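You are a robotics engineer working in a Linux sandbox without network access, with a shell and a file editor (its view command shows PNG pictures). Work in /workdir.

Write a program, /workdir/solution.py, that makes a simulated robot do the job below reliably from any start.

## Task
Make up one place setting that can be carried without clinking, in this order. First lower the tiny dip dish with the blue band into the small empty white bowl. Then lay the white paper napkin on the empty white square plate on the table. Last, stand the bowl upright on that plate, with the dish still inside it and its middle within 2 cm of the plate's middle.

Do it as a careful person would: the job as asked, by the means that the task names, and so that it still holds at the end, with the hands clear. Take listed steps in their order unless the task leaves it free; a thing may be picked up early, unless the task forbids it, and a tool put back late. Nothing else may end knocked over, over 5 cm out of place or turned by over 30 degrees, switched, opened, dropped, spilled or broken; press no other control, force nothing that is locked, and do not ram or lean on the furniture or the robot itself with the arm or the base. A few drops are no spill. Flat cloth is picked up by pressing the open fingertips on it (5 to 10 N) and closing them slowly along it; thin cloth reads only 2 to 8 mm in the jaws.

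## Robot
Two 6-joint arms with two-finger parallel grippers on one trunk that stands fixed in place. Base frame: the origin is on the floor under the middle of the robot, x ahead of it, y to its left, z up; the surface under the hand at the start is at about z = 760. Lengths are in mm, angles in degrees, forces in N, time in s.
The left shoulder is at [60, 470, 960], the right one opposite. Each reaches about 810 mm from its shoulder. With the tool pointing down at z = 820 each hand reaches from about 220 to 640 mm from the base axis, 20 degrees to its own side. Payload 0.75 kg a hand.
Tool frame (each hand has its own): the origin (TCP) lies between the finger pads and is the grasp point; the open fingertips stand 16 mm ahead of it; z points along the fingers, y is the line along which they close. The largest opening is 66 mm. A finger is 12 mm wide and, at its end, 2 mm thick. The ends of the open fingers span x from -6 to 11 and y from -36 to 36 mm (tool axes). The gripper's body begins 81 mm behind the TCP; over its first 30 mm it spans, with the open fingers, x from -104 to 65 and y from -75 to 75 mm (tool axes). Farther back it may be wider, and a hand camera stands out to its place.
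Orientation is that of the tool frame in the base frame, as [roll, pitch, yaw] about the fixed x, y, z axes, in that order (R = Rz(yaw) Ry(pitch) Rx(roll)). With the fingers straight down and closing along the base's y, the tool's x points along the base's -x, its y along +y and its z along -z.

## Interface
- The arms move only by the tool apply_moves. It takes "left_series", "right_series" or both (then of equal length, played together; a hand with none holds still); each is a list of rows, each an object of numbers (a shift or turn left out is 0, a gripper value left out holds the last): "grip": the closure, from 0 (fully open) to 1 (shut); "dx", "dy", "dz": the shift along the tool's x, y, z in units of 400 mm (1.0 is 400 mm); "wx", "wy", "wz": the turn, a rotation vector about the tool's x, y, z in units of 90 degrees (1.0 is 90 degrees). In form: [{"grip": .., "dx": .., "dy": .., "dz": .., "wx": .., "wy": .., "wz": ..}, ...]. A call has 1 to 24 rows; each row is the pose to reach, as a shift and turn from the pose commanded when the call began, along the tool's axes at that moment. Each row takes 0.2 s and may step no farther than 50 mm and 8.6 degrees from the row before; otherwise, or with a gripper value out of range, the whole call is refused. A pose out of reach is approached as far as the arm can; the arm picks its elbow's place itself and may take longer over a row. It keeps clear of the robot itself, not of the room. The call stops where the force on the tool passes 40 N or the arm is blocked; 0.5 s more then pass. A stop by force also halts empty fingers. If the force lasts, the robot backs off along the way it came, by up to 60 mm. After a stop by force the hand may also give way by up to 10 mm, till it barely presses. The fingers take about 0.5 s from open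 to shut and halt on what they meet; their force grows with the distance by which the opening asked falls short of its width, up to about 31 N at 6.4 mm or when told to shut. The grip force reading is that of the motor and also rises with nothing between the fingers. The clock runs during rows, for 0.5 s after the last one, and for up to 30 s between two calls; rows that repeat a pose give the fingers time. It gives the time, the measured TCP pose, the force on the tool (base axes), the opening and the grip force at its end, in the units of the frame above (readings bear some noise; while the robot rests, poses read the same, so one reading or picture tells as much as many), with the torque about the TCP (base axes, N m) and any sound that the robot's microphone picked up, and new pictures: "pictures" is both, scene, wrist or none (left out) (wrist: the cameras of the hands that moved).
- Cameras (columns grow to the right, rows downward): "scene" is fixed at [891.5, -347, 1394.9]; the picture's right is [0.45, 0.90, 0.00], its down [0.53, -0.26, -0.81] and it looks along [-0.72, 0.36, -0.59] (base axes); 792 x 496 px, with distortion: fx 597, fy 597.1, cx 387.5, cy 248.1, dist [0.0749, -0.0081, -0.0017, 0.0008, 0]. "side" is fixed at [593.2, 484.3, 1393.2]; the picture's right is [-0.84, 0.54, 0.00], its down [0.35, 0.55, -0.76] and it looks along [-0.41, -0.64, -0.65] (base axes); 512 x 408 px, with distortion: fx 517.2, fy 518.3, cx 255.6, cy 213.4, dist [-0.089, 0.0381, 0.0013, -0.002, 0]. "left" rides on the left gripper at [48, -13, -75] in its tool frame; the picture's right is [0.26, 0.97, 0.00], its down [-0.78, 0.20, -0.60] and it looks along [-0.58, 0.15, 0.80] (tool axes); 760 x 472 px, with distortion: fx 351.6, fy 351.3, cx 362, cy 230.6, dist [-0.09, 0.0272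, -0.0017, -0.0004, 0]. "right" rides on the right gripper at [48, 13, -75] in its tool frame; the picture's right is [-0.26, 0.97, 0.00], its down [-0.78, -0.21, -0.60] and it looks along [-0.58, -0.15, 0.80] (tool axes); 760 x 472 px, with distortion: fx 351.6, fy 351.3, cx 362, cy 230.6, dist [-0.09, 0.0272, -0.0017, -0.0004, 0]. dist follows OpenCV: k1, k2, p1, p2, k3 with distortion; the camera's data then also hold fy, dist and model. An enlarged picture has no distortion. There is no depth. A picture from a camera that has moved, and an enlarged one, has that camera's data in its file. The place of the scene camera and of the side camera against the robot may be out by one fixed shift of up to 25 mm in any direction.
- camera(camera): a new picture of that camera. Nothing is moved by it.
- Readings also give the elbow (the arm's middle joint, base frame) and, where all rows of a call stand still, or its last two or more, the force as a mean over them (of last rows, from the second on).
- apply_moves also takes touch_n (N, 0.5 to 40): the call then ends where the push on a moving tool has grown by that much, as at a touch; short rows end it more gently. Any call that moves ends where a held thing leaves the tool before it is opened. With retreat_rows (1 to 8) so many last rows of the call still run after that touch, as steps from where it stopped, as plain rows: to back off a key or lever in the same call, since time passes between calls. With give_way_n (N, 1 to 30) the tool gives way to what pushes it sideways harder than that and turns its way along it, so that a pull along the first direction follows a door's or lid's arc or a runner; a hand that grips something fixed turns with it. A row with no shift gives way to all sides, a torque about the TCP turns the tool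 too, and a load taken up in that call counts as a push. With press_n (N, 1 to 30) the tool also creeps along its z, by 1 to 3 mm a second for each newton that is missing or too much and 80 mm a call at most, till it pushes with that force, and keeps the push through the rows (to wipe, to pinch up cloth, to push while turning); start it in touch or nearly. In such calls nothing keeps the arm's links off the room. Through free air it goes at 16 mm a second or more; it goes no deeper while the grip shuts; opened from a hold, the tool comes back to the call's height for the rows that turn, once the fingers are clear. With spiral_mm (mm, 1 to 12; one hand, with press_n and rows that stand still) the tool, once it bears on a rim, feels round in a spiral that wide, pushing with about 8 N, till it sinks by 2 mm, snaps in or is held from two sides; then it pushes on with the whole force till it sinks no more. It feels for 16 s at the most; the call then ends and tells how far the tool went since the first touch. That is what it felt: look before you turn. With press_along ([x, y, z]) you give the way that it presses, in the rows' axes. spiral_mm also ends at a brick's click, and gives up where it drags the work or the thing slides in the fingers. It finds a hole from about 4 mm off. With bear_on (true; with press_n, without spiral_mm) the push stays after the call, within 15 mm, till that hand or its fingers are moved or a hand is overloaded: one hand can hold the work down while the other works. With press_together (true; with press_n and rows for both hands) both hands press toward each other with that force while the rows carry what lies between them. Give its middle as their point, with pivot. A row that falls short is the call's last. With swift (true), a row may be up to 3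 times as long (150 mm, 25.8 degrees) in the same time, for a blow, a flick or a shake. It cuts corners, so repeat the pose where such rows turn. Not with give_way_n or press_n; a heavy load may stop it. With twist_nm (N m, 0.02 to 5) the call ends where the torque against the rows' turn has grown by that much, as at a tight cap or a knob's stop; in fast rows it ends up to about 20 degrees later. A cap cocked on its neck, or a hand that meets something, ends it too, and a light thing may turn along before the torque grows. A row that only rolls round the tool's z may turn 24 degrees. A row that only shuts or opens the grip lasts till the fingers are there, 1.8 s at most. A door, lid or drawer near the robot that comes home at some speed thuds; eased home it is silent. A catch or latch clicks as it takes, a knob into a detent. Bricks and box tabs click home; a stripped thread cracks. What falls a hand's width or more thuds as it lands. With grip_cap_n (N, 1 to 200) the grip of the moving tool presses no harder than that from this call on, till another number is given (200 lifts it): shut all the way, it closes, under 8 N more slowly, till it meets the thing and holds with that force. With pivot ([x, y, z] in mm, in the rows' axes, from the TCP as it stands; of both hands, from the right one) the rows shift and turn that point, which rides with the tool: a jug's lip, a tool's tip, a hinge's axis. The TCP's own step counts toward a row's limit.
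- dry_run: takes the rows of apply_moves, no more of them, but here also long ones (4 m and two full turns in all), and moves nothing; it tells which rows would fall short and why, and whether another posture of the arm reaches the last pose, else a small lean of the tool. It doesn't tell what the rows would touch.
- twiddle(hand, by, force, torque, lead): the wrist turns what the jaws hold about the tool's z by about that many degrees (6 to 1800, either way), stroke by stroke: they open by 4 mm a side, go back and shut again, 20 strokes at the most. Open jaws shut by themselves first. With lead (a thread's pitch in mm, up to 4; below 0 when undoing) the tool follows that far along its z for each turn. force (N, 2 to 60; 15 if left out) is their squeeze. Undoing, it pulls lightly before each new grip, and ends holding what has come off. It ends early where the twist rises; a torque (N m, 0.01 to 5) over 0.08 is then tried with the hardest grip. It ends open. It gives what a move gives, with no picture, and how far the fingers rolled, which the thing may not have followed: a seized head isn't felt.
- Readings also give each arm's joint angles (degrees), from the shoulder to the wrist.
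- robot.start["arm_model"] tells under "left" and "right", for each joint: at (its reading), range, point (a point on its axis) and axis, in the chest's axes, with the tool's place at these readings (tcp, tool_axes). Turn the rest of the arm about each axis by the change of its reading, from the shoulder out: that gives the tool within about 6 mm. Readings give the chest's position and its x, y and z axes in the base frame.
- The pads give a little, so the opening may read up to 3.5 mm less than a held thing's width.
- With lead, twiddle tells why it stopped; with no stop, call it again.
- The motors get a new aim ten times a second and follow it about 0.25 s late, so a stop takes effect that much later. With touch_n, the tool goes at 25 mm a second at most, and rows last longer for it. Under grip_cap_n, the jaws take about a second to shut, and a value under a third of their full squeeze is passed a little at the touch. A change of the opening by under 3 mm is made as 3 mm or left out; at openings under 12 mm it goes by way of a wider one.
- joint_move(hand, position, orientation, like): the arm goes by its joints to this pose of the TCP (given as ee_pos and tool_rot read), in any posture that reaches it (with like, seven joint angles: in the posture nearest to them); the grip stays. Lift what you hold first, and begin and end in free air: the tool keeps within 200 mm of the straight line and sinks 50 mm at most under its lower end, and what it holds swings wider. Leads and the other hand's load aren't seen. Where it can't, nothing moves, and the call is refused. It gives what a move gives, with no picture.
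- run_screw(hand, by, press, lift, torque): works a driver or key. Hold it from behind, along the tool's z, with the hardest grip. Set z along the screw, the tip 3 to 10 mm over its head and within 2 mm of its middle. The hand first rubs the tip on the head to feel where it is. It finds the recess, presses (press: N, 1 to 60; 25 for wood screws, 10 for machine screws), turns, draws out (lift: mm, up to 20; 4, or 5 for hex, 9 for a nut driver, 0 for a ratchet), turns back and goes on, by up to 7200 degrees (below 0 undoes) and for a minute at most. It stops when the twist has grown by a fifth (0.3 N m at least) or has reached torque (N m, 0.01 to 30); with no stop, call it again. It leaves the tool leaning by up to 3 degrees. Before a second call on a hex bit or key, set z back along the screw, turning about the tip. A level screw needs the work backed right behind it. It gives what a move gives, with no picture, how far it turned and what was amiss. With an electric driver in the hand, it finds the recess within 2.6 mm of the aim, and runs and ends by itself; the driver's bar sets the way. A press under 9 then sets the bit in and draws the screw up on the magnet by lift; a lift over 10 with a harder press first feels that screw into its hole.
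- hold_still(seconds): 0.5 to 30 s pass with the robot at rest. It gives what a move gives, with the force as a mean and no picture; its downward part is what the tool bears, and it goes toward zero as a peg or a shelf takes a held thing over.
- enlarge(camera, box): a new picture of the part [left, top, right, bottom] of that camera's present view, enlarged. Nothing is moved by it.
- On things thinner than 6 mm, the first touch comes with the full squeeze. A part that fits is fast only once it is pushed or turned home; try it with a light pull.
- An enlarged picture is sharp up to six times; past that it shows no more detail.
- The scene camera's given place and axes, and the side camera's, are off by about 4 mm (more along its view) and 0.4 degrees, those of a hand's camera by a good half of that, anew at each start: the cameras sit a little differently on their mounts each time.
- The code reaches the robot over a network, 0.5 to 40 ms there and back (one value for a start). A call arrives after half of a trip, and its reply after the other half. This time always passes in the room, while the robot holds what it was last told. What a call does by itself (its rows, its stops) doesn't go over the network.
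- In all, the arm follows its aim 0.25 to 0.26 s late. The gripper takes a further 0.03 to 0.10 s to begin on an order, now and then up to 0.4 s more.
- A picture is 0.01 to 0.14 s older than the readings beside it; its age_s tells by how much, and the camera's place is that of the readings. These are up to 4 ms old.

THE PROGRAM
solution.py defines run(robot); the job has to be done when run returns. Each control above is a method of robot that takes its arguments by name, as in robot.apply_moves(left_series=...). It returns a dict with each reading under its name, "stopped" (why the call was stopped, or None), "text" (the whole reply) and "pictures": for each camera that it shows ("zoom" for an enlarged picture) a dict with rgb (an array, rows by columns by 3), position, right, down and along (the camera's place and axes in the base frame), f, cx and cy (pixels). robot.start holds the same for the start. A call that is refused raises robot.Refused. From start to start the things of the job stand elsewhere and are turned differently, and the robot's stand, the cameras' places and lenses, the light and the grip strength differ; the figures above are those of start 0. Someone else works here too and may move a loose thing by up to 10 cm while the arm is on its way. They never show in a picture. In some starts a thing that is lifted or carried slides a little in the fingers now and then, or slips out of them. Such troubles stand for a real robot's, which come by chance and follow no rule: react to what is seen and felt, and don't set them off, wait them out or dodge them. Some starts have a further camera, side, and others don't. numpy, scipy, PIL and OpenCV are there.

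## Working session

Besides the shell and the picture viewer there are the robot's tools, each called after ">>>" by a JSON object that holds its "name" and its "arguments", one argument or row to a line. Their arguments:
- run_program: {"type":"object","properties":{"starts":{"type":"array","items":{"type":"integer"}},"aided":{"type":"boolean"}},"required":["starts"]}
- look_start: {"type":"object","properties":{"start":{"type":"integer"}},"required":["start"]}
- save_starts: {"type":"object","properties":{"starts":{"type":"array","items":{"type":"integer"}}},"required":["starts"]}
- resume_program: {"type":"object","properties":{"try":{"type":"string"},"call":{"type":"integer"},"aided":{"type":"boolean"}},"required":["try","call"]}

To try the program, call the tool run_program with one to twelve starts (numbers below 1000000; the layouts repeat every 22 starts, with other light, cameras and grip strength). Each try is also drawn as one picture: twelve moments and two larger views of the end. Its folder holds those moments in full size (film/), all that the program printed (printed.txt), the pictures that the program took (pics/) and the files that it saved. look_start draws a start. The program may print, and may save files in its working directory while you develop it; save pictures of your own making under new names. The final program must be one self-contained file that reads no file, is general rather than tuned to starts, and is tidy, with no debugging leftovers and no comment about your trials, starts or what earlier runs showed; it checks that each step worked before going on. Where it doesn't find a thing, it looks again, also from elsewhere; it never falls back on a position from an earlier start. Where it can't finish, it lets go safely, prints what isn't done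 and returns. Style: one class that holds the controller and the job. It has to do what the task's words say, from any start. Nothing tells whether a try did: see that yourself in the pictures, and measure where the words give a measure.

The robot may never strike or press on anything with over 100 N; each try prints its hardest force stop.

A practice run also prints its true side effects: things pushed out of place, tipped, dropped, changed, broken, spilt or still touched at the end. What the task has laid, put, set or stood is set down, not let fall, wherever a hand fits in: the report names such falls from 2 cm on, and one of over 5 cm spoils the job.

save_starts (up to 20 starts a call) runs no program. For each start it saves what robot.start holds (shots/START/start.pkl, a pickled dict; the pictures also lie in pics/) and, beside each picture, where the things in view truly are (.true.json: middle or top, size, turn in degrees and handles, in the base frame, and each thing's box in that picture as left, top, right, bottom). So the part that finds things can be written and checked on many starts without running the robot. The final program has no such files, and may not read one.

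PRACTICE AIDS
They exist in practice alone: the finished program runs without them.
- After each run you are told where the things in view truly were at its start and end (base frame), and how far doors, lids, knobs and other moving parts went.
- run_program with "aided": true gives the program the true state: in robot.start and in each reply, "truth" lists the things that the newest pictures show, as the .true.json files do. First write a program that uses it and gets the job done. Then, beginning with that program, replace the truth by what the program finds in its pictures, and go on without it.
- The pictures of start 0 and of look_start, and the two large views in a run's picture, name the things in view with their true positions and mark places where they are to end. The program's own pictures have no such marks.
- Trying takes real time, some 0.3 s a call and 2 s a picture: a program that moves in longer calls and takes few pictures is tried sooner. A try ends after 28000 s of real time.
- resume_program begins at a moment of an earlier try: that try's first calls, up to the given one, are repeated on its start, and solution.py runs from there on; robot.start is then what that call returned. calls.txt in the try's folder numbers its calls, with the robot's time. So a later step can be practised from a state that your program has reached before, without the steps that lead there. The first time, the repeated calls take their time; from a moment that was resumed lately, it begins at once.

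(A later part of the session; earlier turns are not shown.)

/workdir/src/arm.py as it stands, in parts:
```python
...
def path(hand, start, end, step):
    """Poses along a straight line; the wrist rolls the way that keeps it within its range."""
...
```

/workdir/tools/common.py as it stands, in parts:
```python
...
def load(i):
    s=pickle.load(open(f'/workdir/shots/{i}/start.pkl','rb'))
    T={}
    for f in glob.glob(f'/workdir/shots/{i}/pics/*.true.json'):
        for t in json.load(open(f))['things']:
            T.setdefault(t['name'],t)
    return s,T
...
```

View /workdir/view/a.png

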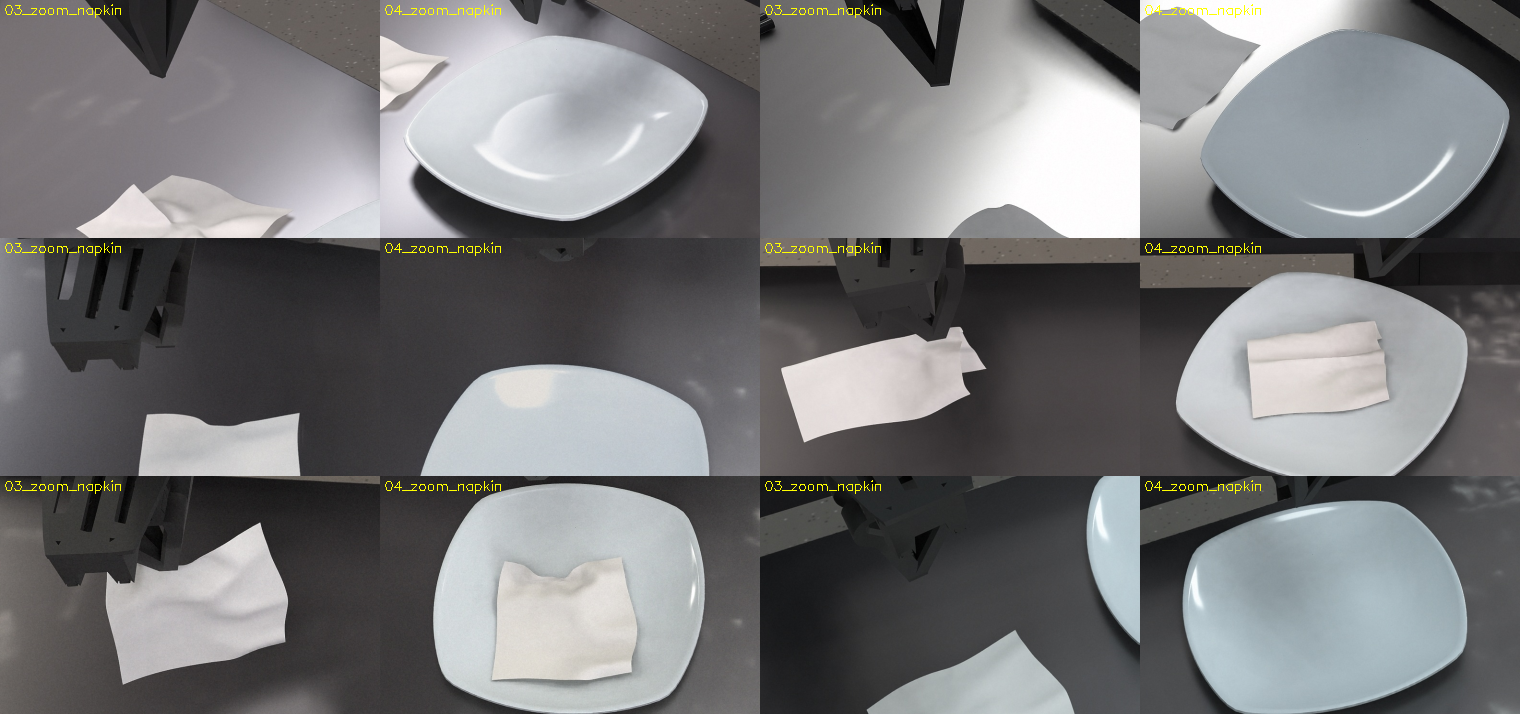

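```bash
cd /workdir/runs; head -c 700 009_start3/calls.txt; echo; ../tools/lg 009_start3/log.txt | grep -E "plate" | cut -c1-100,150-; python3 - <<'E'
import pickle,glob
for f in sorted(glob.glob('/workdir/runs/009_start3/*.pkl')): print(f[-20:],pickle.load(open(f,'rb'))['truth']['plate at the table edge']['centre'])
for f in sorted(glob.glob('/workdir/runs/006_start1/*.pkl')): d=pickle.load(open(f,'rb')); print(f[-20:],d['truth']['plate at the table edge']['centre'],d['last']['t'],d['last']['right_ee_pos'])
E
```

```text
1 2.8 s apply_moves
2 7.1 s apply_moves
3 7.1 s camera
4 9.4 s apply_moves
5 9.4 s camera
6 10.8 s apply_moves
7 12.1 s apply_moves
8 12.8 s apply_moves
9 14.8 s apply_moves
10 26.3 s apply_moves
11 27.2 s apply_moves
12 30.5 s apply_moves
13 30.5 s enlarge
14 33.9 s apply_moves
15 37.2 s apply_moves
16 39.0 s apply_moves
17 43.1 s apply_moves
18 46.6 s apply_moves
19 46.6 s enlarge

 01_right_plate plate score 0.93 shown 0.65 [359.4 -156.9 774.7] tilt [-2.8 1.2] 
3/01_right_plate.pkl [358.0, -142.0, 770.0]
/02_right_napkin.pkl [358.0, -142.0, 770.0]
t1/00_right_dish.pkl [420.0, -200.0, 770.0] 9.0 [609.3, -166.7, 901.2]
t1/01_right_dish.pkl [420.0, -200.0, 770.0] 10.0 [624.9, -184.0, 876.1]
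t1/02_right_dish.pkl [420.0, -200.0, 770.0] 11.1 [626.7, -183.8, 831.9]
t1/03_right_dish.pkl [420.0, -200.0, 770.0] 16.5 [628.6, -200.4, 893.7]
t1/04_right_dish.pkl [420.0, -200.0, 770.0] 17.5 [621.3, -213.7, 855.8]
t1/05_right_dish.pkl [420.0, -200.0, 770.0] 18.5 [642.3, -219.9, 842.4]
rt1/06_left_bowl.pkl [420.0, -200.0, 770.0] 26.2 [595.0, -207.5, 910.5]
rt1/07_left_bowl.pkl [420.0, -200.0, 770.0] 27.1 [594.9, -207.5, 910.8]
rt1/08_left_bowl.pkl [420.0, -200.0, 770.0] 28.1 [594.8, -207.4, 910.9]
rt1/09_left_bowl.pkl [420.0, -200.0, 770.0] 33.3 [594.7, -207.1, 912.7]
rt1/10_left_bowl.pkl [420.0, -200.0, 770.0] 34.2 [594.7, -207.0, 913.0]
rt1/11_left_bowl.pkl [420.0, -200.0, 770.0] 35.2 [594.8, -207.1, 913.1]
1/12_right_plate.pkl [420.0, -200.0, 770.0] 40.6 [619.7, -203.1, 862.9]
1/13_right_plate.pkl [420.0, -200.0, 770.0] 41.6 [617.2, -210.3, 819.7]
1/14_right_plate.pkl [420.0, -200.0, 770.0] 42.6 [626.8, -202.4, 778.0]
/15_right_napkin.pkl [518.0, -205.0, 770.0] 49.3 [437.9, -146.3, 831.0]
/16_right_napkin.pkl [518.0, -206.0, 772.0] 50.2 [434.7, -148.9, 792.0]
/17_right_napkin.pkl [507.0, -212.0, 783.0] 51.7 [454.6, -131.2, 781.6]
006_start1/scene.pkl [420.0, -200.0, 770.0] 4.5 [300.0, -396.9, 997.3]
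```

View /workdir/runs/009_start3/film.png

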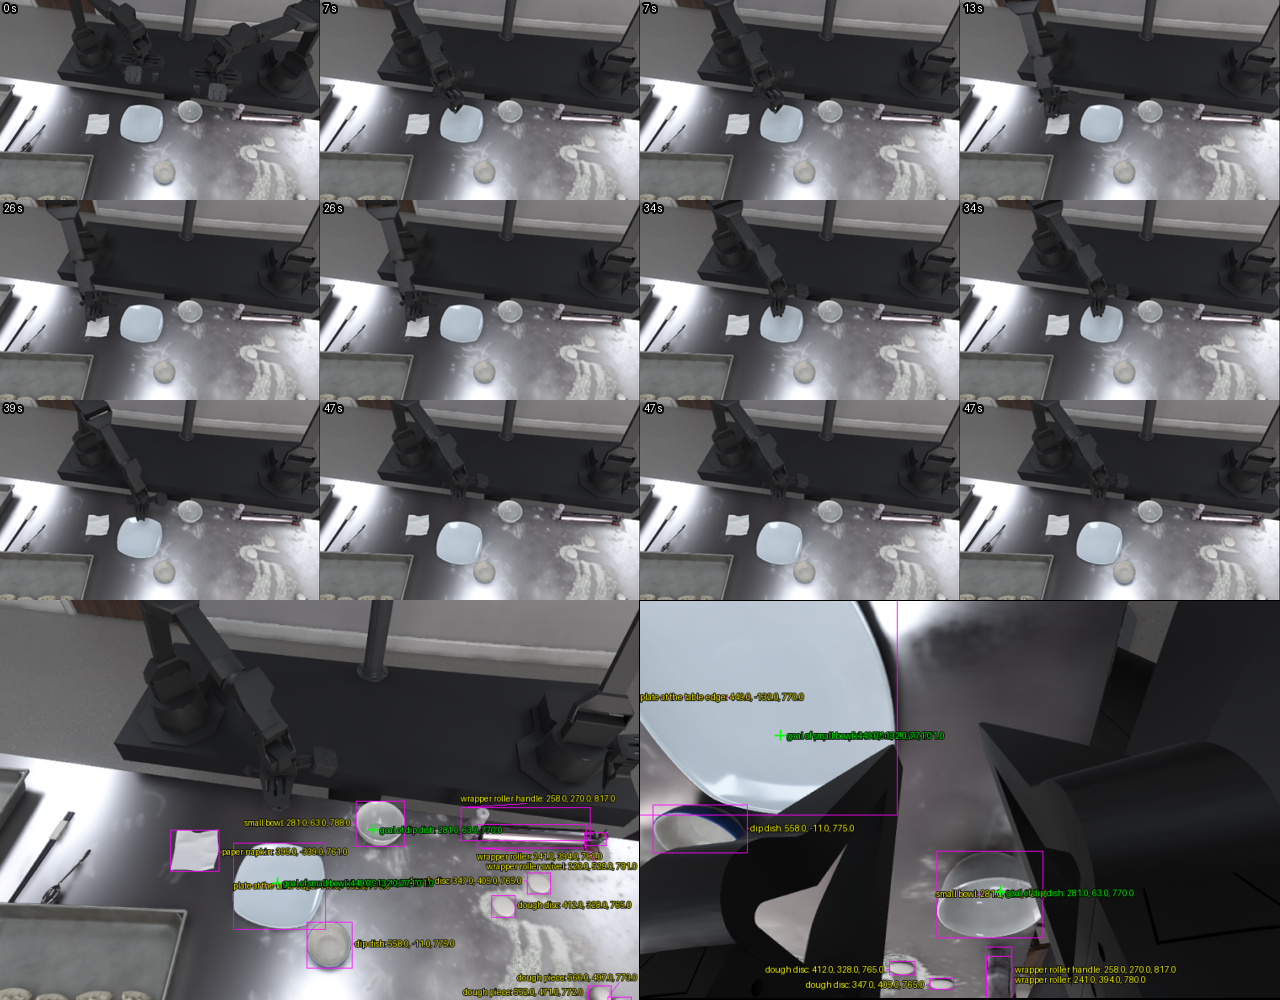

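```bash
cd /workdir; ls; ls src tools runs; wc -l src/*; cat src/vision.py
```

```text
pics
runs
shots
solution.py
src
start0
tools
view
runs:
003_start0
004_start0
005_start0
006_start0
006_start1
006_start2
006_start6
007_start2
008_start2
009_start0
009_start2
009_start3
009_start6
009_start7
009_start8

src:
arm.py
dev.py
vision.py

tools:
common.py
explib.py
lg
mont.py
ov.py
t_fixed.py
t_hand.py
  125 src/arm.py
   41 src/dev.py
  237 src/vision.py
  403 total
import cv2
import numpy as np
from scipy.spatial.transform import Rotation

TABLE = 760.0
UP = np.array([0.0, 0.0, 1.0])

# Height of each thing's rim over its foot, and its largest radius.
HEIGHT = {"dish": 30.0, "bowl": 57.0, "plate": 20.0, "napkin": 1.5}
RADIUS = {"dish": 42.5, "bowl": 54.0, "plate": 106.0, "napkin": 68.0}
# Circles that show as edges: radius, depth under the rim, colour rule.
RINGS = {"dish": ((40.6, 0.0, -1), (42.4, 1.2, 1)),
         "bowl": ((53.9, 0.2, 0), (50.9, 0.2, 0))}
NAPKIN_HALF = 48.5


def turn(vector):
    """Rotation matrix of a rotation vector in degrees."""
    return Rotation.from_rotvec(vector, degrees=True).as_matrix()


def turn_vector(matrix):
    return Rotation.from_matrix(matrix).as_rotvec(degrees=True)


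def unit(vector):
    return vector / (np.linalg.norm(vector, axis=-1, keepdims=True) + 1e-12)


def project(cam, points):
    """Pixels of points in the base frame; far outside for those not ahead."""
    rel = np.atleast_2d(points) - cam["position"]
    depth = np.maximum(rel @ cam["along"], 1e-3)
    x, y = rel @ cam["right"] / depth, rel @ cam["down"] / depth
    k1, k2, p1, p2 = cam.get("dist", np.zeros(5))[:4]
    r2 = np.minimum(x * x + y * y, 2.0)
    gain = 1 + k1 * r2 + k2 * r2 * r2
    u = x * gain + 2 * p1 * x * y + p2 * (r2 + 2 * x * x)
    v = y * gain + 2 * p2 * x * y + p1 * (r2 + 2 * y * y)
    pixels = np.c_[cam["f"] * u + cam["cx"], cam.get("fy", cam["f"]) * v + cam["cy"]]
    return np.clip(pixels, -2e4, 2e4)


def rays(cam, pixels):
    """Directions in the base frame of the sight lines through pixels."""
    matrix = np.array([[cam["f"], 0, cam["cx"]], [0, cam.get("fy", cam["f"]), cam["cy"]], [0, 0, 1]])
    flat = cv2.undistortPoints(np.asarray(pixels, float).reshape(-1, 1, 2), matrix,
                               np.asarray(cam.get("dist", np.zeros(5)), float))[:, 0]
    return cam["along"] + flat[:, :1] * cam["right"] + flat[:, 1:] * cam["down"]


def onto_level(cam, pixels, z):
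    way = rays(cam, pixels)
    return cam["position"] + way * ((z - cam["position"][2]) / np.minimum(way[:, 2:], -1e-3))


def sample(image, pixels):
    pixels = pixels.astype(np.float32)
    return cv2.remap(image, pixels[..., 0], pixels[..., 1], cv2.INTER_LINEAR, borderMode=cv2.BORDER_REPLICATE)


def prepare(cam, hidden=()):
    """Adds to a picture its gradients, noise level and the mask of usable pixels."""
    cam = dict(cam)
    image = cv2.GaussianBlur(cam["rgb"].astype(np.float32), (0, 0), 0.9)
    cam["smooth"] = image
    cam["gx"] = cv2.Scharr(image, -1, 1, 0) / 32
    cam["gy"] = cv2.Scharr(image, -1, 0, 1) / 32
    cam["floor"] = 0.8 + 1.8 * float(np.median(np.hypot(cam["gx"].mean(2), cam["gy"].mean(2))))
    free = np.zeros(image.shape[:2], np.uint8)
    free[3:-3, 3:-3] = 1
    for solid in hidden:
        cv2.fillConvexPoly(free, cv2.convexHull(project(cam, solid).astype(np.int32)), 0)
    cam["free"] = free
    return cam


def usable(cam, pixels):
    rows, cols = cam["free"].shape
    u, v = np.round(pixels).astype(int).T
    return cam["free"][np.clip(v, 0, rows - 1), np.clip(u, 0, cols - 1)] > 0


def outline(kind, count):
    """Points of a thing's edges about its rim's middle, their outward normals and colour rules."""
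    angle = (np.arange(count) + 0.5) * 2 * np.pi / count
    out = np.c_[np.cos(angle), np.sin(angle), np.zeros(count)]
    if kind in RINGS:
        rings = RINGS[kind]
        return (np.vstack([out * r - UP * depth for r, depth, _ in rings]), np.tile(out, (len(rings), 1)),
                np.repeat([rule for _, _, rule in rings], count))
    if kind == "plate":
        waves = np.cos(np.outer(angle, [4, 8, 12, 16])) @ [-0.051, 0.012, -0.0044, 0.002]
        points = out * (98.7 * (1 + waves))[:, None]
        return points, unit(np.cross(np.roll(points, -1, 0) - np.roll(points, 1, 0), UP)), np.zeros(count, int)
    side = np.round(angle / (np.pi / 2)) * np.pi / 2
    normals = np.c_[np.cos(side), np.sin(side), np.zeros(count)]
    points = NAPKIN_HALF * (normals + np.cross(UP, normals) * ((angle - side) / (np.pi / 4))[:, None])
    return points, normals, np.zeros(count, int)


def edge_points(cam):
    """Sharp edges of a picture: pixels, unit normals and weights."""
    if "edges" not in cam:
        gx, gy = cam["gx"], cam["gy"]
        xx, yy, xy = (gx * gx).mean(2), (gy * gy).mean(2), (gx * gy).mean(2)
        size = np.sqrt(xx + yy)
        broad = np.hypot(cv2.GaussianBlur(gx.mean(2), (0, 0), 3), cv2.GaussianBlur(gy.mean(2), (0, 0), 3))
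        sharp = size - broad
        v, u = np.nonzero((sharp > 0.5 * cam["floor"]) & (cam["free"] > 0))
        angle = 0.5 * np.arctan2(2 * xy[v, u], xx[v, u] - yy[v, u])
        pixels, normals = np.c_[u, v].astype(float), np.c_[np.cos(angle), np.sin(angle)]
        ahead, behind = (size[tuple(np.round(pixels + sign * normals).astype(int).T[::-1])] for sign in (1, -1))
        keep = (size[v, u] >= ahead) & (size[v, u] >= behind)
        strength = sharp[v, u][keep] ** 2
        cam["edges"] = pixels[keep], normals[keep], strength / (strength + cam["floor"] ** 2)
    return cam["edges"]


def candidates(cam, kind, guess, reach, scales=(1.0,), most=4):
    """Likely rim middles and turns within reach of a guess, by votes of the edges seen from above."""
    cell = 2.0
    blur = {"dish": 1.0, "bowl": 1.1, "plate": 1.5, "napkin": 1.7}[kind]
    pad = int(RADIUS[kind] * max(scales) / cell) + 3
    half = int(reach / cell) + pad
    pixels, normals, weights = edge_points(cam)
    here = onto_level(cam, pixels, guess[2])
    step = (onto_level(cam, pixels + normals[:, ::-1] * [-1, 1], guess[2]) - here)[:, :2] / cell
    index = np.round((here[:, :2] - guess[:2]) / cell).astype(int) + half
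    length = np.linalg.norm(step, axis=1)
    keep = ((index >= 0) & (index <= 2 * half)).all(1) & (length < 4)
    angle = 2 * np.arctan2(step[keep, 0], -step[keep, 1])
    field = np.zeros((2 * half + 1, 2 * half + 1, 2), np.float32)
    np.add.at(field, (index[keep, 1], index[keep, 0]),
              np.c_[np.cos(angle), np.sin(angle)] * (weights * length)[keep, None])
    field = cv2.GaussianBlur(field, (0, 0), blur) * blur * 2.5
    field /= np.maximum(1.0, np.linalg.norm(field, axis=2, keepdims=True))
    points, outward, _ = outline(kind, 120)
    best = np.full((2 * (half - pad) + 1,) * 2, -1.0, np.float32)
    choice = np.zeros(best.shape + (2,))
    for scale in scales:
        for yaw in (0,) if kind in RINGS else range(0, 90, 6):
            spin = turn(UP * yaw)
            at = np.round(points @ spin.T * scale / cell).astype(int) + pad
            angle = 2 * (np.arctan2(outward[:, 1], outward[:, 0]) + np.radians(yaw))
            template = np.zeros((2 * pad + 1, 2 * pad + 1, 2), np.float32)
            np.add.at(template, (at[:, 1], at[:, 0]), np.c_[np.cos(angle), np.sin(angle)] / len(points))
            votes = cv2.matchTemplate(field, template, cv2.TM_CCORR)
            choice[votes > best] = scale, yaw
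            best = np.maximum(best, votes)
    found = []
    for _ in range(most):
        row, col = np.unravel_index(np.argmax(best), best.shape)
        if best[row, col] < 0.08:
            break
        scale, yaw = choice[row, col]
        middle = guess + cell * np.array([col - half + pad, row - half + pad, 0])
        found.append((cam["position"] + (middle - cam["position"]) / scale, turn(UP * yaw)))
        cv2.circle(best, (int(col), int(row)), 5, -1.0, -1)
    return found


def edge_offsets(cam, pixels, normals, rules, span):
    """For each model point, how far along its normal the best edge lies, and how clear that is."""
    steps = np.linspace(-2 * span - 1, 2 * span + 1, 33)
    line = pixels[:, None] + normals[:, None] * steps[:, None]
    gx, gy = sample(cam["gx"], line), sample(cam["gy"], line)
    nx, ny = normals[:, :1, None], normals[:, 1:, None]
    across, along = gx * nx + gy * ny, gy * nx - gx * ny
    strength = np.sqrt((across ** 2).mean(2)) - 2 * np.sqrt((along ** 2).mean(2))
    # Into the blue band red falls most, and out of it blue gains least.
    tint = (across[..., 0] - across[..., 2]) * rules[:, None]
    red = across[..., 0] * rules[:, None]
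    strength = np.where(rules[:, None] == 0, strength, np.minimum(strength, np.maximum(red, tint)))
    strength = np.maximum(strength, 0)
    peak = np.zeros(strength.shape, bool)
    peak[:, 1:-1] = (strength[:, 1:-1] >= strength[:, :-2]) & (strength[:, 1:-1] > strength[:, 2:])
    merit = peak * np.sqrt(strength / (strength + 3 * cam["floor"])) * np.exp(-0.5 * (steps / span) ** 2)
    pick = np.clip(merit.argmax(1), 1, len(steps) - 2)
    low, top, high = (strength[np.arange(len(pick)), pick + k] for k in (-1, 0, 1))
    shift = np.clip(0.5 * (high - low) / np.maximum(2 * top - low - high, 1e-6), -0.5, 0.5)
    clear = (merit.max(1) > 0) * top ** 2 / (top ** 2 + cam["floor"] ** 2)
    return steps[pick] + shift * (steps[1] - steps[0]), clear


def fit(cam, kind, middle, axes, slack, tilt_slack, span=3.0):
    """Fits a thing's outline to a picture. slack (mm) and tilt_slack (degrees) bound the trust in the guess."""
    points, outward, rules = outline(kind, 96)
    tangents = np.cross(UP, outward)
    per_mm = cam["f"] / np.linalg.norm(middle - cam["position"])
    rough = max(0.7, per_mm * (2.5 if kind == "napkin" else 0.5))
    trust = 1 / np.r_[np.broadcast_to(slack, 3), tilt_slack, tilt_slack, 1e-3 if kind in RINGS else 20]

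    def frame(state):
        return turn([state[3], state[4], 0]) @ axes @ turn(UP * state[5])

    def seen_at(state, local=points):
        return project(cam, middle + state[:3] + local @ frame(state).T)

    state = np.zeros(6)
    for width in np.maximum(span * per_mm * np.array([1, 1, 0.7, 0.5, 0.35, 0.25, 0.2, 0.2]), 1.3 * rough):
        pixels = seen_at(state)
        normals = unit(seen_at(state, points + tangents) - pixels)[:, ::-1] * [-1, 1]
        normals *= np.sign(((seen_at(state, points + outward) - pixels) * normals).sum(1))[:, None]
        shown = usable(cam, pixels)
        offsets, clear = edge_offsets(cam, pixels, normals, rules, width)
        jacobian = np.stack([((seen_at(state + 0.1 * e) - pixels) * normals).sum(1) / 0.1 for e in np.eye(6)], 1)
        change = np.zeros(6)
        for _ in range(3):
            miss = offsets - jacobian @ change
            weight = shown * clear / (1 + (miss / (0.6 * width)) ** 2) / (3 * rough) ** 2
            normal = jacobian.T @ (jacobian * weight[:, None]) + np.diag(trust ** 2)
            change = np.linalg.solve(normal, jacobian.T @ (weight * offsets) - trust ** 2 * state)
        state = state + change
    hits = shown * clear * np.exp(-0.5 * ((offsets - jacobian @ change) / rough) ** 2)
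    return {"kind": kind, "middle": middle + state[:3], "axes": frame(state), "shown": shown.mean(),
            "score": hits.sum() / max(shown.sum(), 0.45 * len(shown)),
            "spread": np.sqrt(np.diag(np.linalg.inv(normal))), "pixels": pixels, "hits": hits}


def blueness(cam, thing):
    """How much bluer the outer edge of a round thing is than its inside, in its bluer third."""
    angle = np.linspace(0, 2 * np.pi, 48, endpoint=False)
    out = np.c_[np.cos(angle), np.sin(angle), 0 * angle] @ thing["axes"].T
    radius = RADIUS[thing["kind"]]
    pixels = np.stack([project(cam, thing["middle"] + out * (radius + d)) for d in (-12, -2, -1, 0, 1, 2.5)], 1)
    colours = sample(cam["smooth"], pixels)
    tint = (colours[..., 2] - colours[..., 0]) / (colours[..., 2] + colours[..., 0] + 20)
    gain = (tint[:, 1:].max(1) - tint[:, 0])[usable(cam, pixels[:, 2])]
    return float(np.percentile(gain, 80)) if len(gain) else 0.0


def finger_solids(position, axes, opening):
    """Convex point sets, a little oversize, that hold the two fingers."""
    sections = ((17.5, -8, 7.5, 4), (-20, -17, 15, 15), (-42, -24, 22, 30), (-70, -30, 26, 60))
    return [np.array([[x, sign * (opening / 2 + y), z] for z, back, front, thick in sections
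                      for x in (back, front) for y in (-1.5, thick)]) @ axes.T + position for sign in (1, -1)]
```

```bash
cd /workdir; cat src/arm.py; cat src/dev.py; cat /tmp/base.py; cat tools/common.py; cat tools/lg; cat tools/mont.py
```

```text
SHOULDER = {"left": np.array([60.0, 470.0, 960.0]), "right": np.array([60.0, -470.0, 960.0])}
# The way along the tool's y in which its camera sees best.
CAMERA_SIDE = {"left": 1.0, "right": -1.0}
FULL_OPENING = 66.0
FINGERTIP = 16.0
ROW_KEYS = ("dx", "dy", "dz", "wx", "wy", "wz")


def level(vector):
    return np.array([vector[0], vector[1], 0.0])


def swing(start, end):
    """The smallest rotation that takes one unit vector to another."""
    axis = np.cross(start, end)
    return turn(unit(axis) * np.degrees(np.arctan2(np.linalg.norm(axis), start @ end)))


def tool_axes(hand, heading, tilt):
    """Fingers down, closing along a heading and pointing that way by tilt."""
    z = heading * np.sin(np.radians(tilt)) - UP * np.cos(np.radians(tilt))
    y = CAMERA_SIDE[hand] * unit(heading - z * (heading @ z))
    return np.c_[np.cross(y, z), y, z]


def unrolled(hand, position, z):
    """Tool axes with the fingers along z and the wrist's last joint in the middle of its range."""
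    x = -unit(level(position - SHOULDER[hand]))
    return swing(-UP, z) @ np.c_[x, np.cross(-UP, x), -UP]


def path(hand, start, end, step):
    """Poses along a straight line; the wrist rolls the way that keeps it within its range."""
    rolls = [turn_vector(unrolled(hand, p, axes[:, 2]).T @ axes)[2] for p, axes in (start, end)]
    count = max(1, int(np.ceil(np.linalg.norm(end[0] - start[0]) / step)))
    while True:
        poses = [start]
        for share in np.arange(1, count + 1) / count:
            position = start[0] + (end[0] - start[0]) * share
            z = unit(start[1][:, 2] * (1 - share) + end[1][:, 2] * share)
            poses.append((position, unrolled(hand, position, z) @ turn(UP * (rolls[0] + (rolls[1] - rolls[0]) * share))))
        widest = max(np.linalg.norm(turn_vector(a[1].T @ b[1])) for a, b in zip(poses, poses[1:]))
        if widest <= min(8.0, 1.0 + step / 4):
            return poses[1:]
        count += 1 + count // 8


class PlaceSetting:
    def __init__(self, robot):
        self.robot = robot
        self.readings = robot.start
        self.command = {hand: self.read_pose(hand) for hand in SHOULDER}
        self.skew = {hand: np.eye(3) for hand in SHOULDER}

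    def read_pose(self, hand):
        axes = Rotation.from_euler("xyz", self.readings[hand + "_tool_rot"], degrees=True).as_matrix()
        return np.array(self.readings[hand + "_ee_pos"], float), axes

    def pose(self, hand):
        position, axes = self.read_pose(hand)
        return position, self.skew[hand] @ axes

    def opening(self, hand):
        return self.readings[hand + "_grip_width"]

    def play(self, hand, poses, openings=None, **options):
        """Plays commanded poses as rows, and returns why that was stopped, or None."""
        for first in range(0, len(poses), 24):
            origin, frame = self.command[hand]
            rows = []
            for index, (position, axes) in list(enumerate(poses))[first:first + 24]:
                values = np.r_[frame.T @ (position - origin) / 400, turn_vector(frame.T @ axes) / 90]
                rows.append(dict(zip(ROW_KEYS, map(float, values))))
                if openings is not None:
                    rows[-1]["grip"] = float(np.clip(1 - openings[index] / FULL_OPENING, 0, 1))
            self.readings = self.robot.apply_moves(**{hand + "_series": rows}, **options)
            reached = self.read_pose(hand)
            astray = (np.linalg.norm(reached[0] - position) > 30
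                      or np.linalg.norm(turn_vector(reached[1].T @ axes)) > 10)
            if self.readings["stopped"] or astray:
                self.command[hand] = reached
                return self.readings["stopped"] or "fell short"
            self.command[hand] = position, axes
        return None

    def move(self, hand, position, axes=None, opening=None, step=35.0, keep_lag=False, **options):
        """Moves in a straight line. With keep_lag the command stays as far ahead of the tool as it is."""
        start = self.command[hand]
        lag = start[0] - self.read_pose(hand)[0] if keep_lag else 0
        end = position + lag, start[1] if axes is None else self.skew[hand].T @ axes
        poses = path(hand, start, end, step)
        return self.play(hand, poses, None if opening is None else [opening] * len(poses), **options)

    def settle(self, hand, position, axes=None, within=1.5, step=10.0):
        """Moves till the readings agree with the position, which joint friction keeps them from at first."""
        for _ in range(4):
            stopped = self.move(hand, position, axes, step=step, keep_lag=True)
            if stopped or np.linalg.norm(self.pose(hand)[0] - position) < within:
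                return stopped
        return None

    def grip(self, hand, *openings, **options):
        return self.play(hand, [self.command[hand]] * len(openings), openings, **options)

    def picture(self, name):
        cam = self.robot.camera(camera=name)["pictures"][name]
        if name not in SHOULDER:
            return prepare(cam)
        position, axes = self.read_pose(name)
        cam = dict(cam, position=position + self.skew[name] @ (cam["position"] - position),
                   **{key: self.skew[name] @ cam[key] for key in ("right", "down", "along")})
        return prepare(cam, finger_solids(*self.pose(name), self.opening(name)))

    def sight(self, hand, kind, guess, reach, trust=4.0):
        cam = self.picture(hand)
        fits = [fit(cam, kind, middle, axes, 20, trust)
                for middle, axes in candidates(cam, kind, guess, reach, (0.88, 0.92, 0.96, 1, 1.04, 1.08, 1.12))]
        thing = max(fits, key=lambda f: f["score"])
        self.note(hand, cam, thing)
        fix = swing(thing["axes"][:, 2], UP)
        position = self.pose(hand)[0]
        self.skew[hand] = fix @ self.skew[hand]
        return position + fix @ (thing["middle"] - position)


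import pickle, os
np.set_printoptions(precision=1,suppress=True,linewidth=220)
NM={'dish':'dip dish','bowl':'small bowl','plate':'plate at the table edge','napkin':'paper napkin'}
LOG=open('log.txt','w')
def log(*a): print(*a,file=LOG,flush=True)
class Spy:
    def __init__(s,robot):
        s.r=robot; s.start=robot.start; s.Refused=robot.Refused; s.truth={}; s.upd(robot.start); s.n=0
    def upd(s,rep):
        for t in rep.get('truth') or []: s.truth[t['name']]=t
    def __getattr__(s,name):
        def call(**kw):
            rep=getattr(s.r,name)(**kw); s.upd(rep); s.n+=1
            if rep.get('stopped'): log('   STOP',s.n,rep['stopped'][:150])
            return rep
        return call
    def tr(s,k):
        t=s.truth.get(NM[k])
        if not t: return ''
        if k=='napkin': return f"napkin {t['centre']} top {t.get('top_z')} open {t.get('lies_open')} {np.array(t.get('own_corners')).astype(int).tolist()}"
        return f"{k} {np.array(t['centre']).astype(int)} tilt {t.get('tilt')} yaw {t.get('yaw')} z {t.get('foot_top_z')}"
class Dev(PlaceSetting):
    k=0
    def note(s,hand,cam,*things,tag=''):
        s.k+=1; name='%02d_%s_%s'%(s.k,hand,tag or things[0]['kind'])
        im=cam['rgb'][:,:,::-1].copy()
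        for f in things:
            for p,h in zip(f['pixels'],f['hits']): cv2.circle(im,(int(p[0]*8),int(p[1]*8)),9,(0,int(255*h),int(255*(1-h))),-1,cv2.LINE_AA,3)
            log('  ',name,f['kind'],'score %.2f shown %.2f'%(f['score'],f['shown']),f['middle'],'tilt',turn_vector(swing(UP,f['axes'][:,2]))[:2],'spread',f['spread'][:5])
        cv2.imwrite(name+'.jpg',im)
        keep={k:v for k,v in cam.items() if k not in('smooth','gx','gy','edges','free')}
        pickle.dump(dict(cam=keep,free=np.packbits(cam['free']),truth=dict(s.robot.truth),things=things,pose=s.pose(hand) if hand in SHOULDER else None,opening=s.opening(hand) if hand in SHOULDER else None,skew=s.skew.get(hand)),open(name+'.pkl','wb'))
    def say(s,hand,msg,*kinds):
        p=s.pose(hand)[0]
        log(f"[{s.robot.n}] {msg}: at",p,'lag',s.command[hand][0]-p,'F',np.array(s.readings[hand+'_wrist_force']),'w',s.opening(hand),'gf',s.readings[hand+'_gripper_force'],'|',' | '.join(s.robot.tr(k) for k in kinds))
    def zoom(s,camera,point,half,tag):
        cam=s.robot.start['pictures'][camera]; u,v=project(cam,np.array(point,float))[0]; w=half*cam['f']/np.linalg.norm(cam['position']-point); H,W=cam['rgb'].shape[:2]
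        pic=s.robot.enlarge(camera=camera,box=[int(max(0,u-w)),int(max(0,v-w*.65)),int(min(W-1,u+w)),int(min(H-1,v+w*.65))])['pictures']['zoom']
        s.k+=1; cv2.imwrite('%02d_zoom_%s.jpg'%(s.k,tag),pic['rgb'][:,:,::-1])
def grab(s,h,kind,tilt,depth,opening=30):
    T=s.robot.truth[NM[kind]]; c=np.r_[T['centre'][:2],TABLE+HEIGHT[kind]]
    u=unit(level(c-SHOULDER[h])); A=tool_axes(h,u,tilt); r=RADIUS[kind]-2
    s.move(h,c-u*r+UP*80,A,opening=opening)
    c=s.sight(h,kind,c,60)
    s.move(h,c-u*r-A[:,2]*45,A); c=s.sight(h,kind,c,20,2)
    s.settle(h,c-u*r-A[:,2]*26,A,within=2.5)
    s.settle(h,c-u*r-A[:,2]*(16-depth),A); s.say(h,'at grasp',kind); log('   wanted',c-u*r-A[:,2]*(16-depth))
    s.grip(h,20,12,6,0,0,0,0,0); s.say(h,'shut',kind)
    return c,u,A
def inhand(s,h,kind,guess,normal):
    cam=s.picture(h); fs=[fit(cam,kind,guess+d,swing(UP,unit(normal+n)),8,10,span=5) for d,n in((0,0),(-UP*8,s.u*.2),(-UP*15,s.u*.4))]
    f=max(fs,key=lambda f:f['score']); s.note(h,cam,f,tag='held'); p,A=s.pose(h); log('   in tool',A.T@(f['middle']-p),'normal',100*A.T@f['axes'][:,2]); return f
import pickle, json, glob, os, numpy as np, cv2
def load(i):
    s=pickle.load(open(f'/workdir/shots/{i}/start.pkl','rb'))
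    T={}
    for f in glob.glob(f'/workdir/shots/{i}/pics/*.true.json'):
        for t in json.load(open(f))['things']:
            T.setdefault(t['name'],t)
    return s,T
def cams(s):
    return s['pictures'] if 'pictures' in s else {k:s[k] for k in ('scene','side','left','right') if k in s}
#!/bin/bash
sed -e 's/spread.*//' -e 's/  */ /g' -e 's/\[ /[/g' -e 's/\.0\([],]\)/\1/g' -e 's/; the commanded pose.*//' -e 's/the force on the tool changed by as much as was asked/touch/' "$@" | cut -c1-210
import sys,cv2,numpy as np
def mont(ims,cols,w,out='/workdir/view/a.png',names=None):
    ims=[cv2.resize(i,(w,int(w*i.shape[0]/i.shape[1])),interpolation=cv2.INTER_AREA) for i in ims]
    if names:
        for i,n in zip(ims,names): cv2.putText(i,n,(4,14),0,.45,(0,255,255),1)
    h=max(i.shape[0] for i in ims); ims=[np.pad(i,((0,h-i.shape[0]),(0,0),(0,0))) for i in ims]
    while len(ims)%cols: ims.append(ims[0]*0)
    cv2.imwrite(out,np.vstack([np.hstack(ims[j:j+cols]) for j in range(0,len(ims),cols)]))
if __name__=='__main__':
    fs=sys.argv[3:]; mont([cv2.imread(f) for f in fs],int(sys.argv[1]),int(sys.argv[2]),names=[f.split('/')[-1][:-4] for f in fs])
```

```bash
cd /workdir; python3 tools/mont.py 2 780 shots/4/pics/*scene.png shots/4/pics/*side.png shots/4/pics/*left.png shots/4/pics/*right.png; ls shots/4/pics; python3 - <<'E'
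import sys; sys.path.insert(0,'tools')
from common import *
import numpy as np
for i in range(22):
    s,T=load(i)
    g=lambda n: np.array(T[n]['centre'][:2]).astype(int).tolist() if n in T else None
    print(i,'dish',g('dip dish'),'bowl',g('small bowl'),'plate',g('plate at the table edge'),'nap',g('paper napkin'),'L',np.array(s['left_ee_pos']).astype(int),'R',np.array(s['right_ee_pos']).astype(int))
s,T=load(4)
for n,t in T.items(): print(n,{k:v for k,v in t.items() if k in('centre','size','top_z')})
print(s.keys())
import pprint; pprint.pprint(s['arm_model']['right'],width=200)
E
```

```text
000_left.json
000_left.png
000_left.true.json
000_right.json
000_right.png
000_right.true.json
000_scene.json
000_scene.png
000_scene.true.json
000_side.json
000_side.png
000_side.true.json
0 dish [514, 39] bowl [364, 113] plate [335, -156] nap [390, -340] L [ 328  132 1002] R [ 326 -136 1023]
1 dish [662, -168] bowl [433, 80] plate [420, -200] nap [440, -390] L [ 343   88 1001] R [ 343 -239 1058]
2 dish [556, 144] bowl [355, 161] plate [398, -68] nap [440, -240] L [ 369  273 1058] R [ 339  -98 1001]
3 dish [558, -11] bowl [281, 63] plate [358, -142] nap [390, -340] L [ 338  104 1029] R [ 326 -137 1029]
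4 dish [644, -332] bowl [254, -224] plate [352, -436] nap [390, -640] L [289 -21 999] R [ 339 -465 1045]
5 dish [589, -200] bowl [417, 119] plate [363, -151] nap [440, -390] L [ 280   74 1054] R [ 360 -213 1029]
6 dish [568, -110] bowl [422, 139] plate [340, -160] nap [390, -340] L [ 333  121 1002] R [ 373 -187 1003]
7 dish [512, -120] bowl [390, 131] plate [308, -102] nap [390, -340] L [ 275   91 1076] R [ 318 -155 1058]
8 dish [531, 22] bowl [388, 74] plate [345, -145] nap [390, -340] L [ 338  104 1042] R [ 379 -175 1002]
9 dish [555, -80] bowl [377, 71] plate [357, -158] nap [440, -340] L [ 284   59 1074] R [ 406 -292 1037]
10 dish [563, 117] bowl [311, 124] plate [378, -87] nap [440, -290] L [ 380  174 1002] R [ 346  -72 1001]
11 dish [613, -107] bowl [339, 9] plate [407, -203] nap [440, -390] L [ 288   32 1052] R [ 342 -241 1081]
12 dish [614, 108] bowl [373, 120] plate [420, -50] nap [440, -240] L [ 377  180 1002] R [ 338 -101 1001]
13 dish [579, -174] bowl [449, 17] plate [391, -186] nap [390, -440] L [ 287   40 1071] R [ 290 -203 1125]
14 dish [661, -161] bowl [406, 1] plate [415, -214] nap [390, -440] L [ 352   33 1001] R [ 410 -358 1053]
15 dish [533, 49] bowl [321, 127] plate [396, -161] nap [390, -340] L [ 261  125 1084] R [ 332 -123 1002]
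16 dish [601, 98] bowl [445, 108] plate [386, -115] nap [440, -290] L [315 726 989] R [ 262 -122 1079]
17 dish [554, -151] bowl [499, 101] plate [311, -145] nap [390, -340] L [ 283   64 1059] R [ 303 -182 1082]
18 dish [525, 28] bowl [269, 39] plate [318, -164] nap [390, -340] L [ 331  126 1002] R [ 370 -193 1031]
19 dish [557, 16] bowl [289, 0] plate [336, -177] nap [390, -340] L [ 368  664 1056] R [ 299 -188 1097]
20 dish [588, -32] bowl [354, 78] plate [324, -152] nap [390, -340] L [ 273   96 1067] R [ 297 -192 1093]
21 dish [601, -54] bowl [365, 126] plate [337, -155] nap [390, -340] L [ 342   89 1043] R [ 329 -129 1002]
dip dish {'centre': [644.0, -332.0, 775.0], 'size': [85.0, 83.0, 30.0]}
small bowl {'centre': [254.0, -224.0, 788.0], 'size': [108.0, 105.0, 57.0]}
paper napkin {'centre': [390.0, -640.0, 761.0], 'top_z': 764.0}
plate at the table edge {'centre': [352.0, -436.0, 770.0], 'size': [188.0, 188.0, 20.0]}
wrapper roller handle {'centre': [258.0, -30.0, 817.0]}
wrapper roller {'centre': [241.0, 94.0, 780.0]}
dough disc {'centre': [412.0, 28.0, 765.0], 'top_z': 769.0}
wrapper roller swivel {'centre': [226.0, 229.0, 781.0]}
dough piece {'centre': [552.0, 171.0, 772.0], 'top_z': 784.0}
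dict_keys(['stopped', 'text', 't', 'left_ee_pos', 'left_tool_rot', 'left_wrist_force', 'left_wrist_torque', 'left_grip_width', 'left_gripper_force', 'left_joint angles', 'left_elbow', 'right_ee_pos', 'right_tool_rot', 'right_wrist_force', 'right_wrist_torque', 'right_grip_width', 'right_gripper_force', 'right_joint angles', 'right_elbow', 'chest position', 'chest axes', 'pictures', 'arm_model'])
{'at': [0.95, -14.67, 0.0, 108.46, -0.08, 86.66, 1.13],
 'axis': [[0.0, 0.0, 1.0], [-0.0165, 0.9999, 0.0], [0.0, 0.0, 0.0], [-0.0165, 0.9999, 0.0], [0.9977, 0.0165, -0.0661], [-0.0166, 0.9999, -0.0014], [-0.0078, -0.0015, -1.0]],
 'point': [[60.0, -470.0, -48.1], [60.0, -470.0, 0.0], [60.0, -470.0, 0.0], [41.6, -470.3, 305.3], [241.2, -467.0, 292.1], [340.9, -465.4, 285.5], [340.1, -465.5, 180.7]],
 'range': [[-175.0, 175.0], [-104.0, 70.0], [0.0, 0.0], [2.0, 178.0], [-175.0, 175.0], [-105.0, 126.0], [-175.0, 175.0]],
 'slides': [False, False, False, False, False, False, False],
 'tcp': [339.5, -465.7, 85.7],
 'tool_axes': [[-1.0, 0.004, 0.007], [0.004, 1.0, -0.0016], [-0.007, -0.0015, -1.0]]}
```

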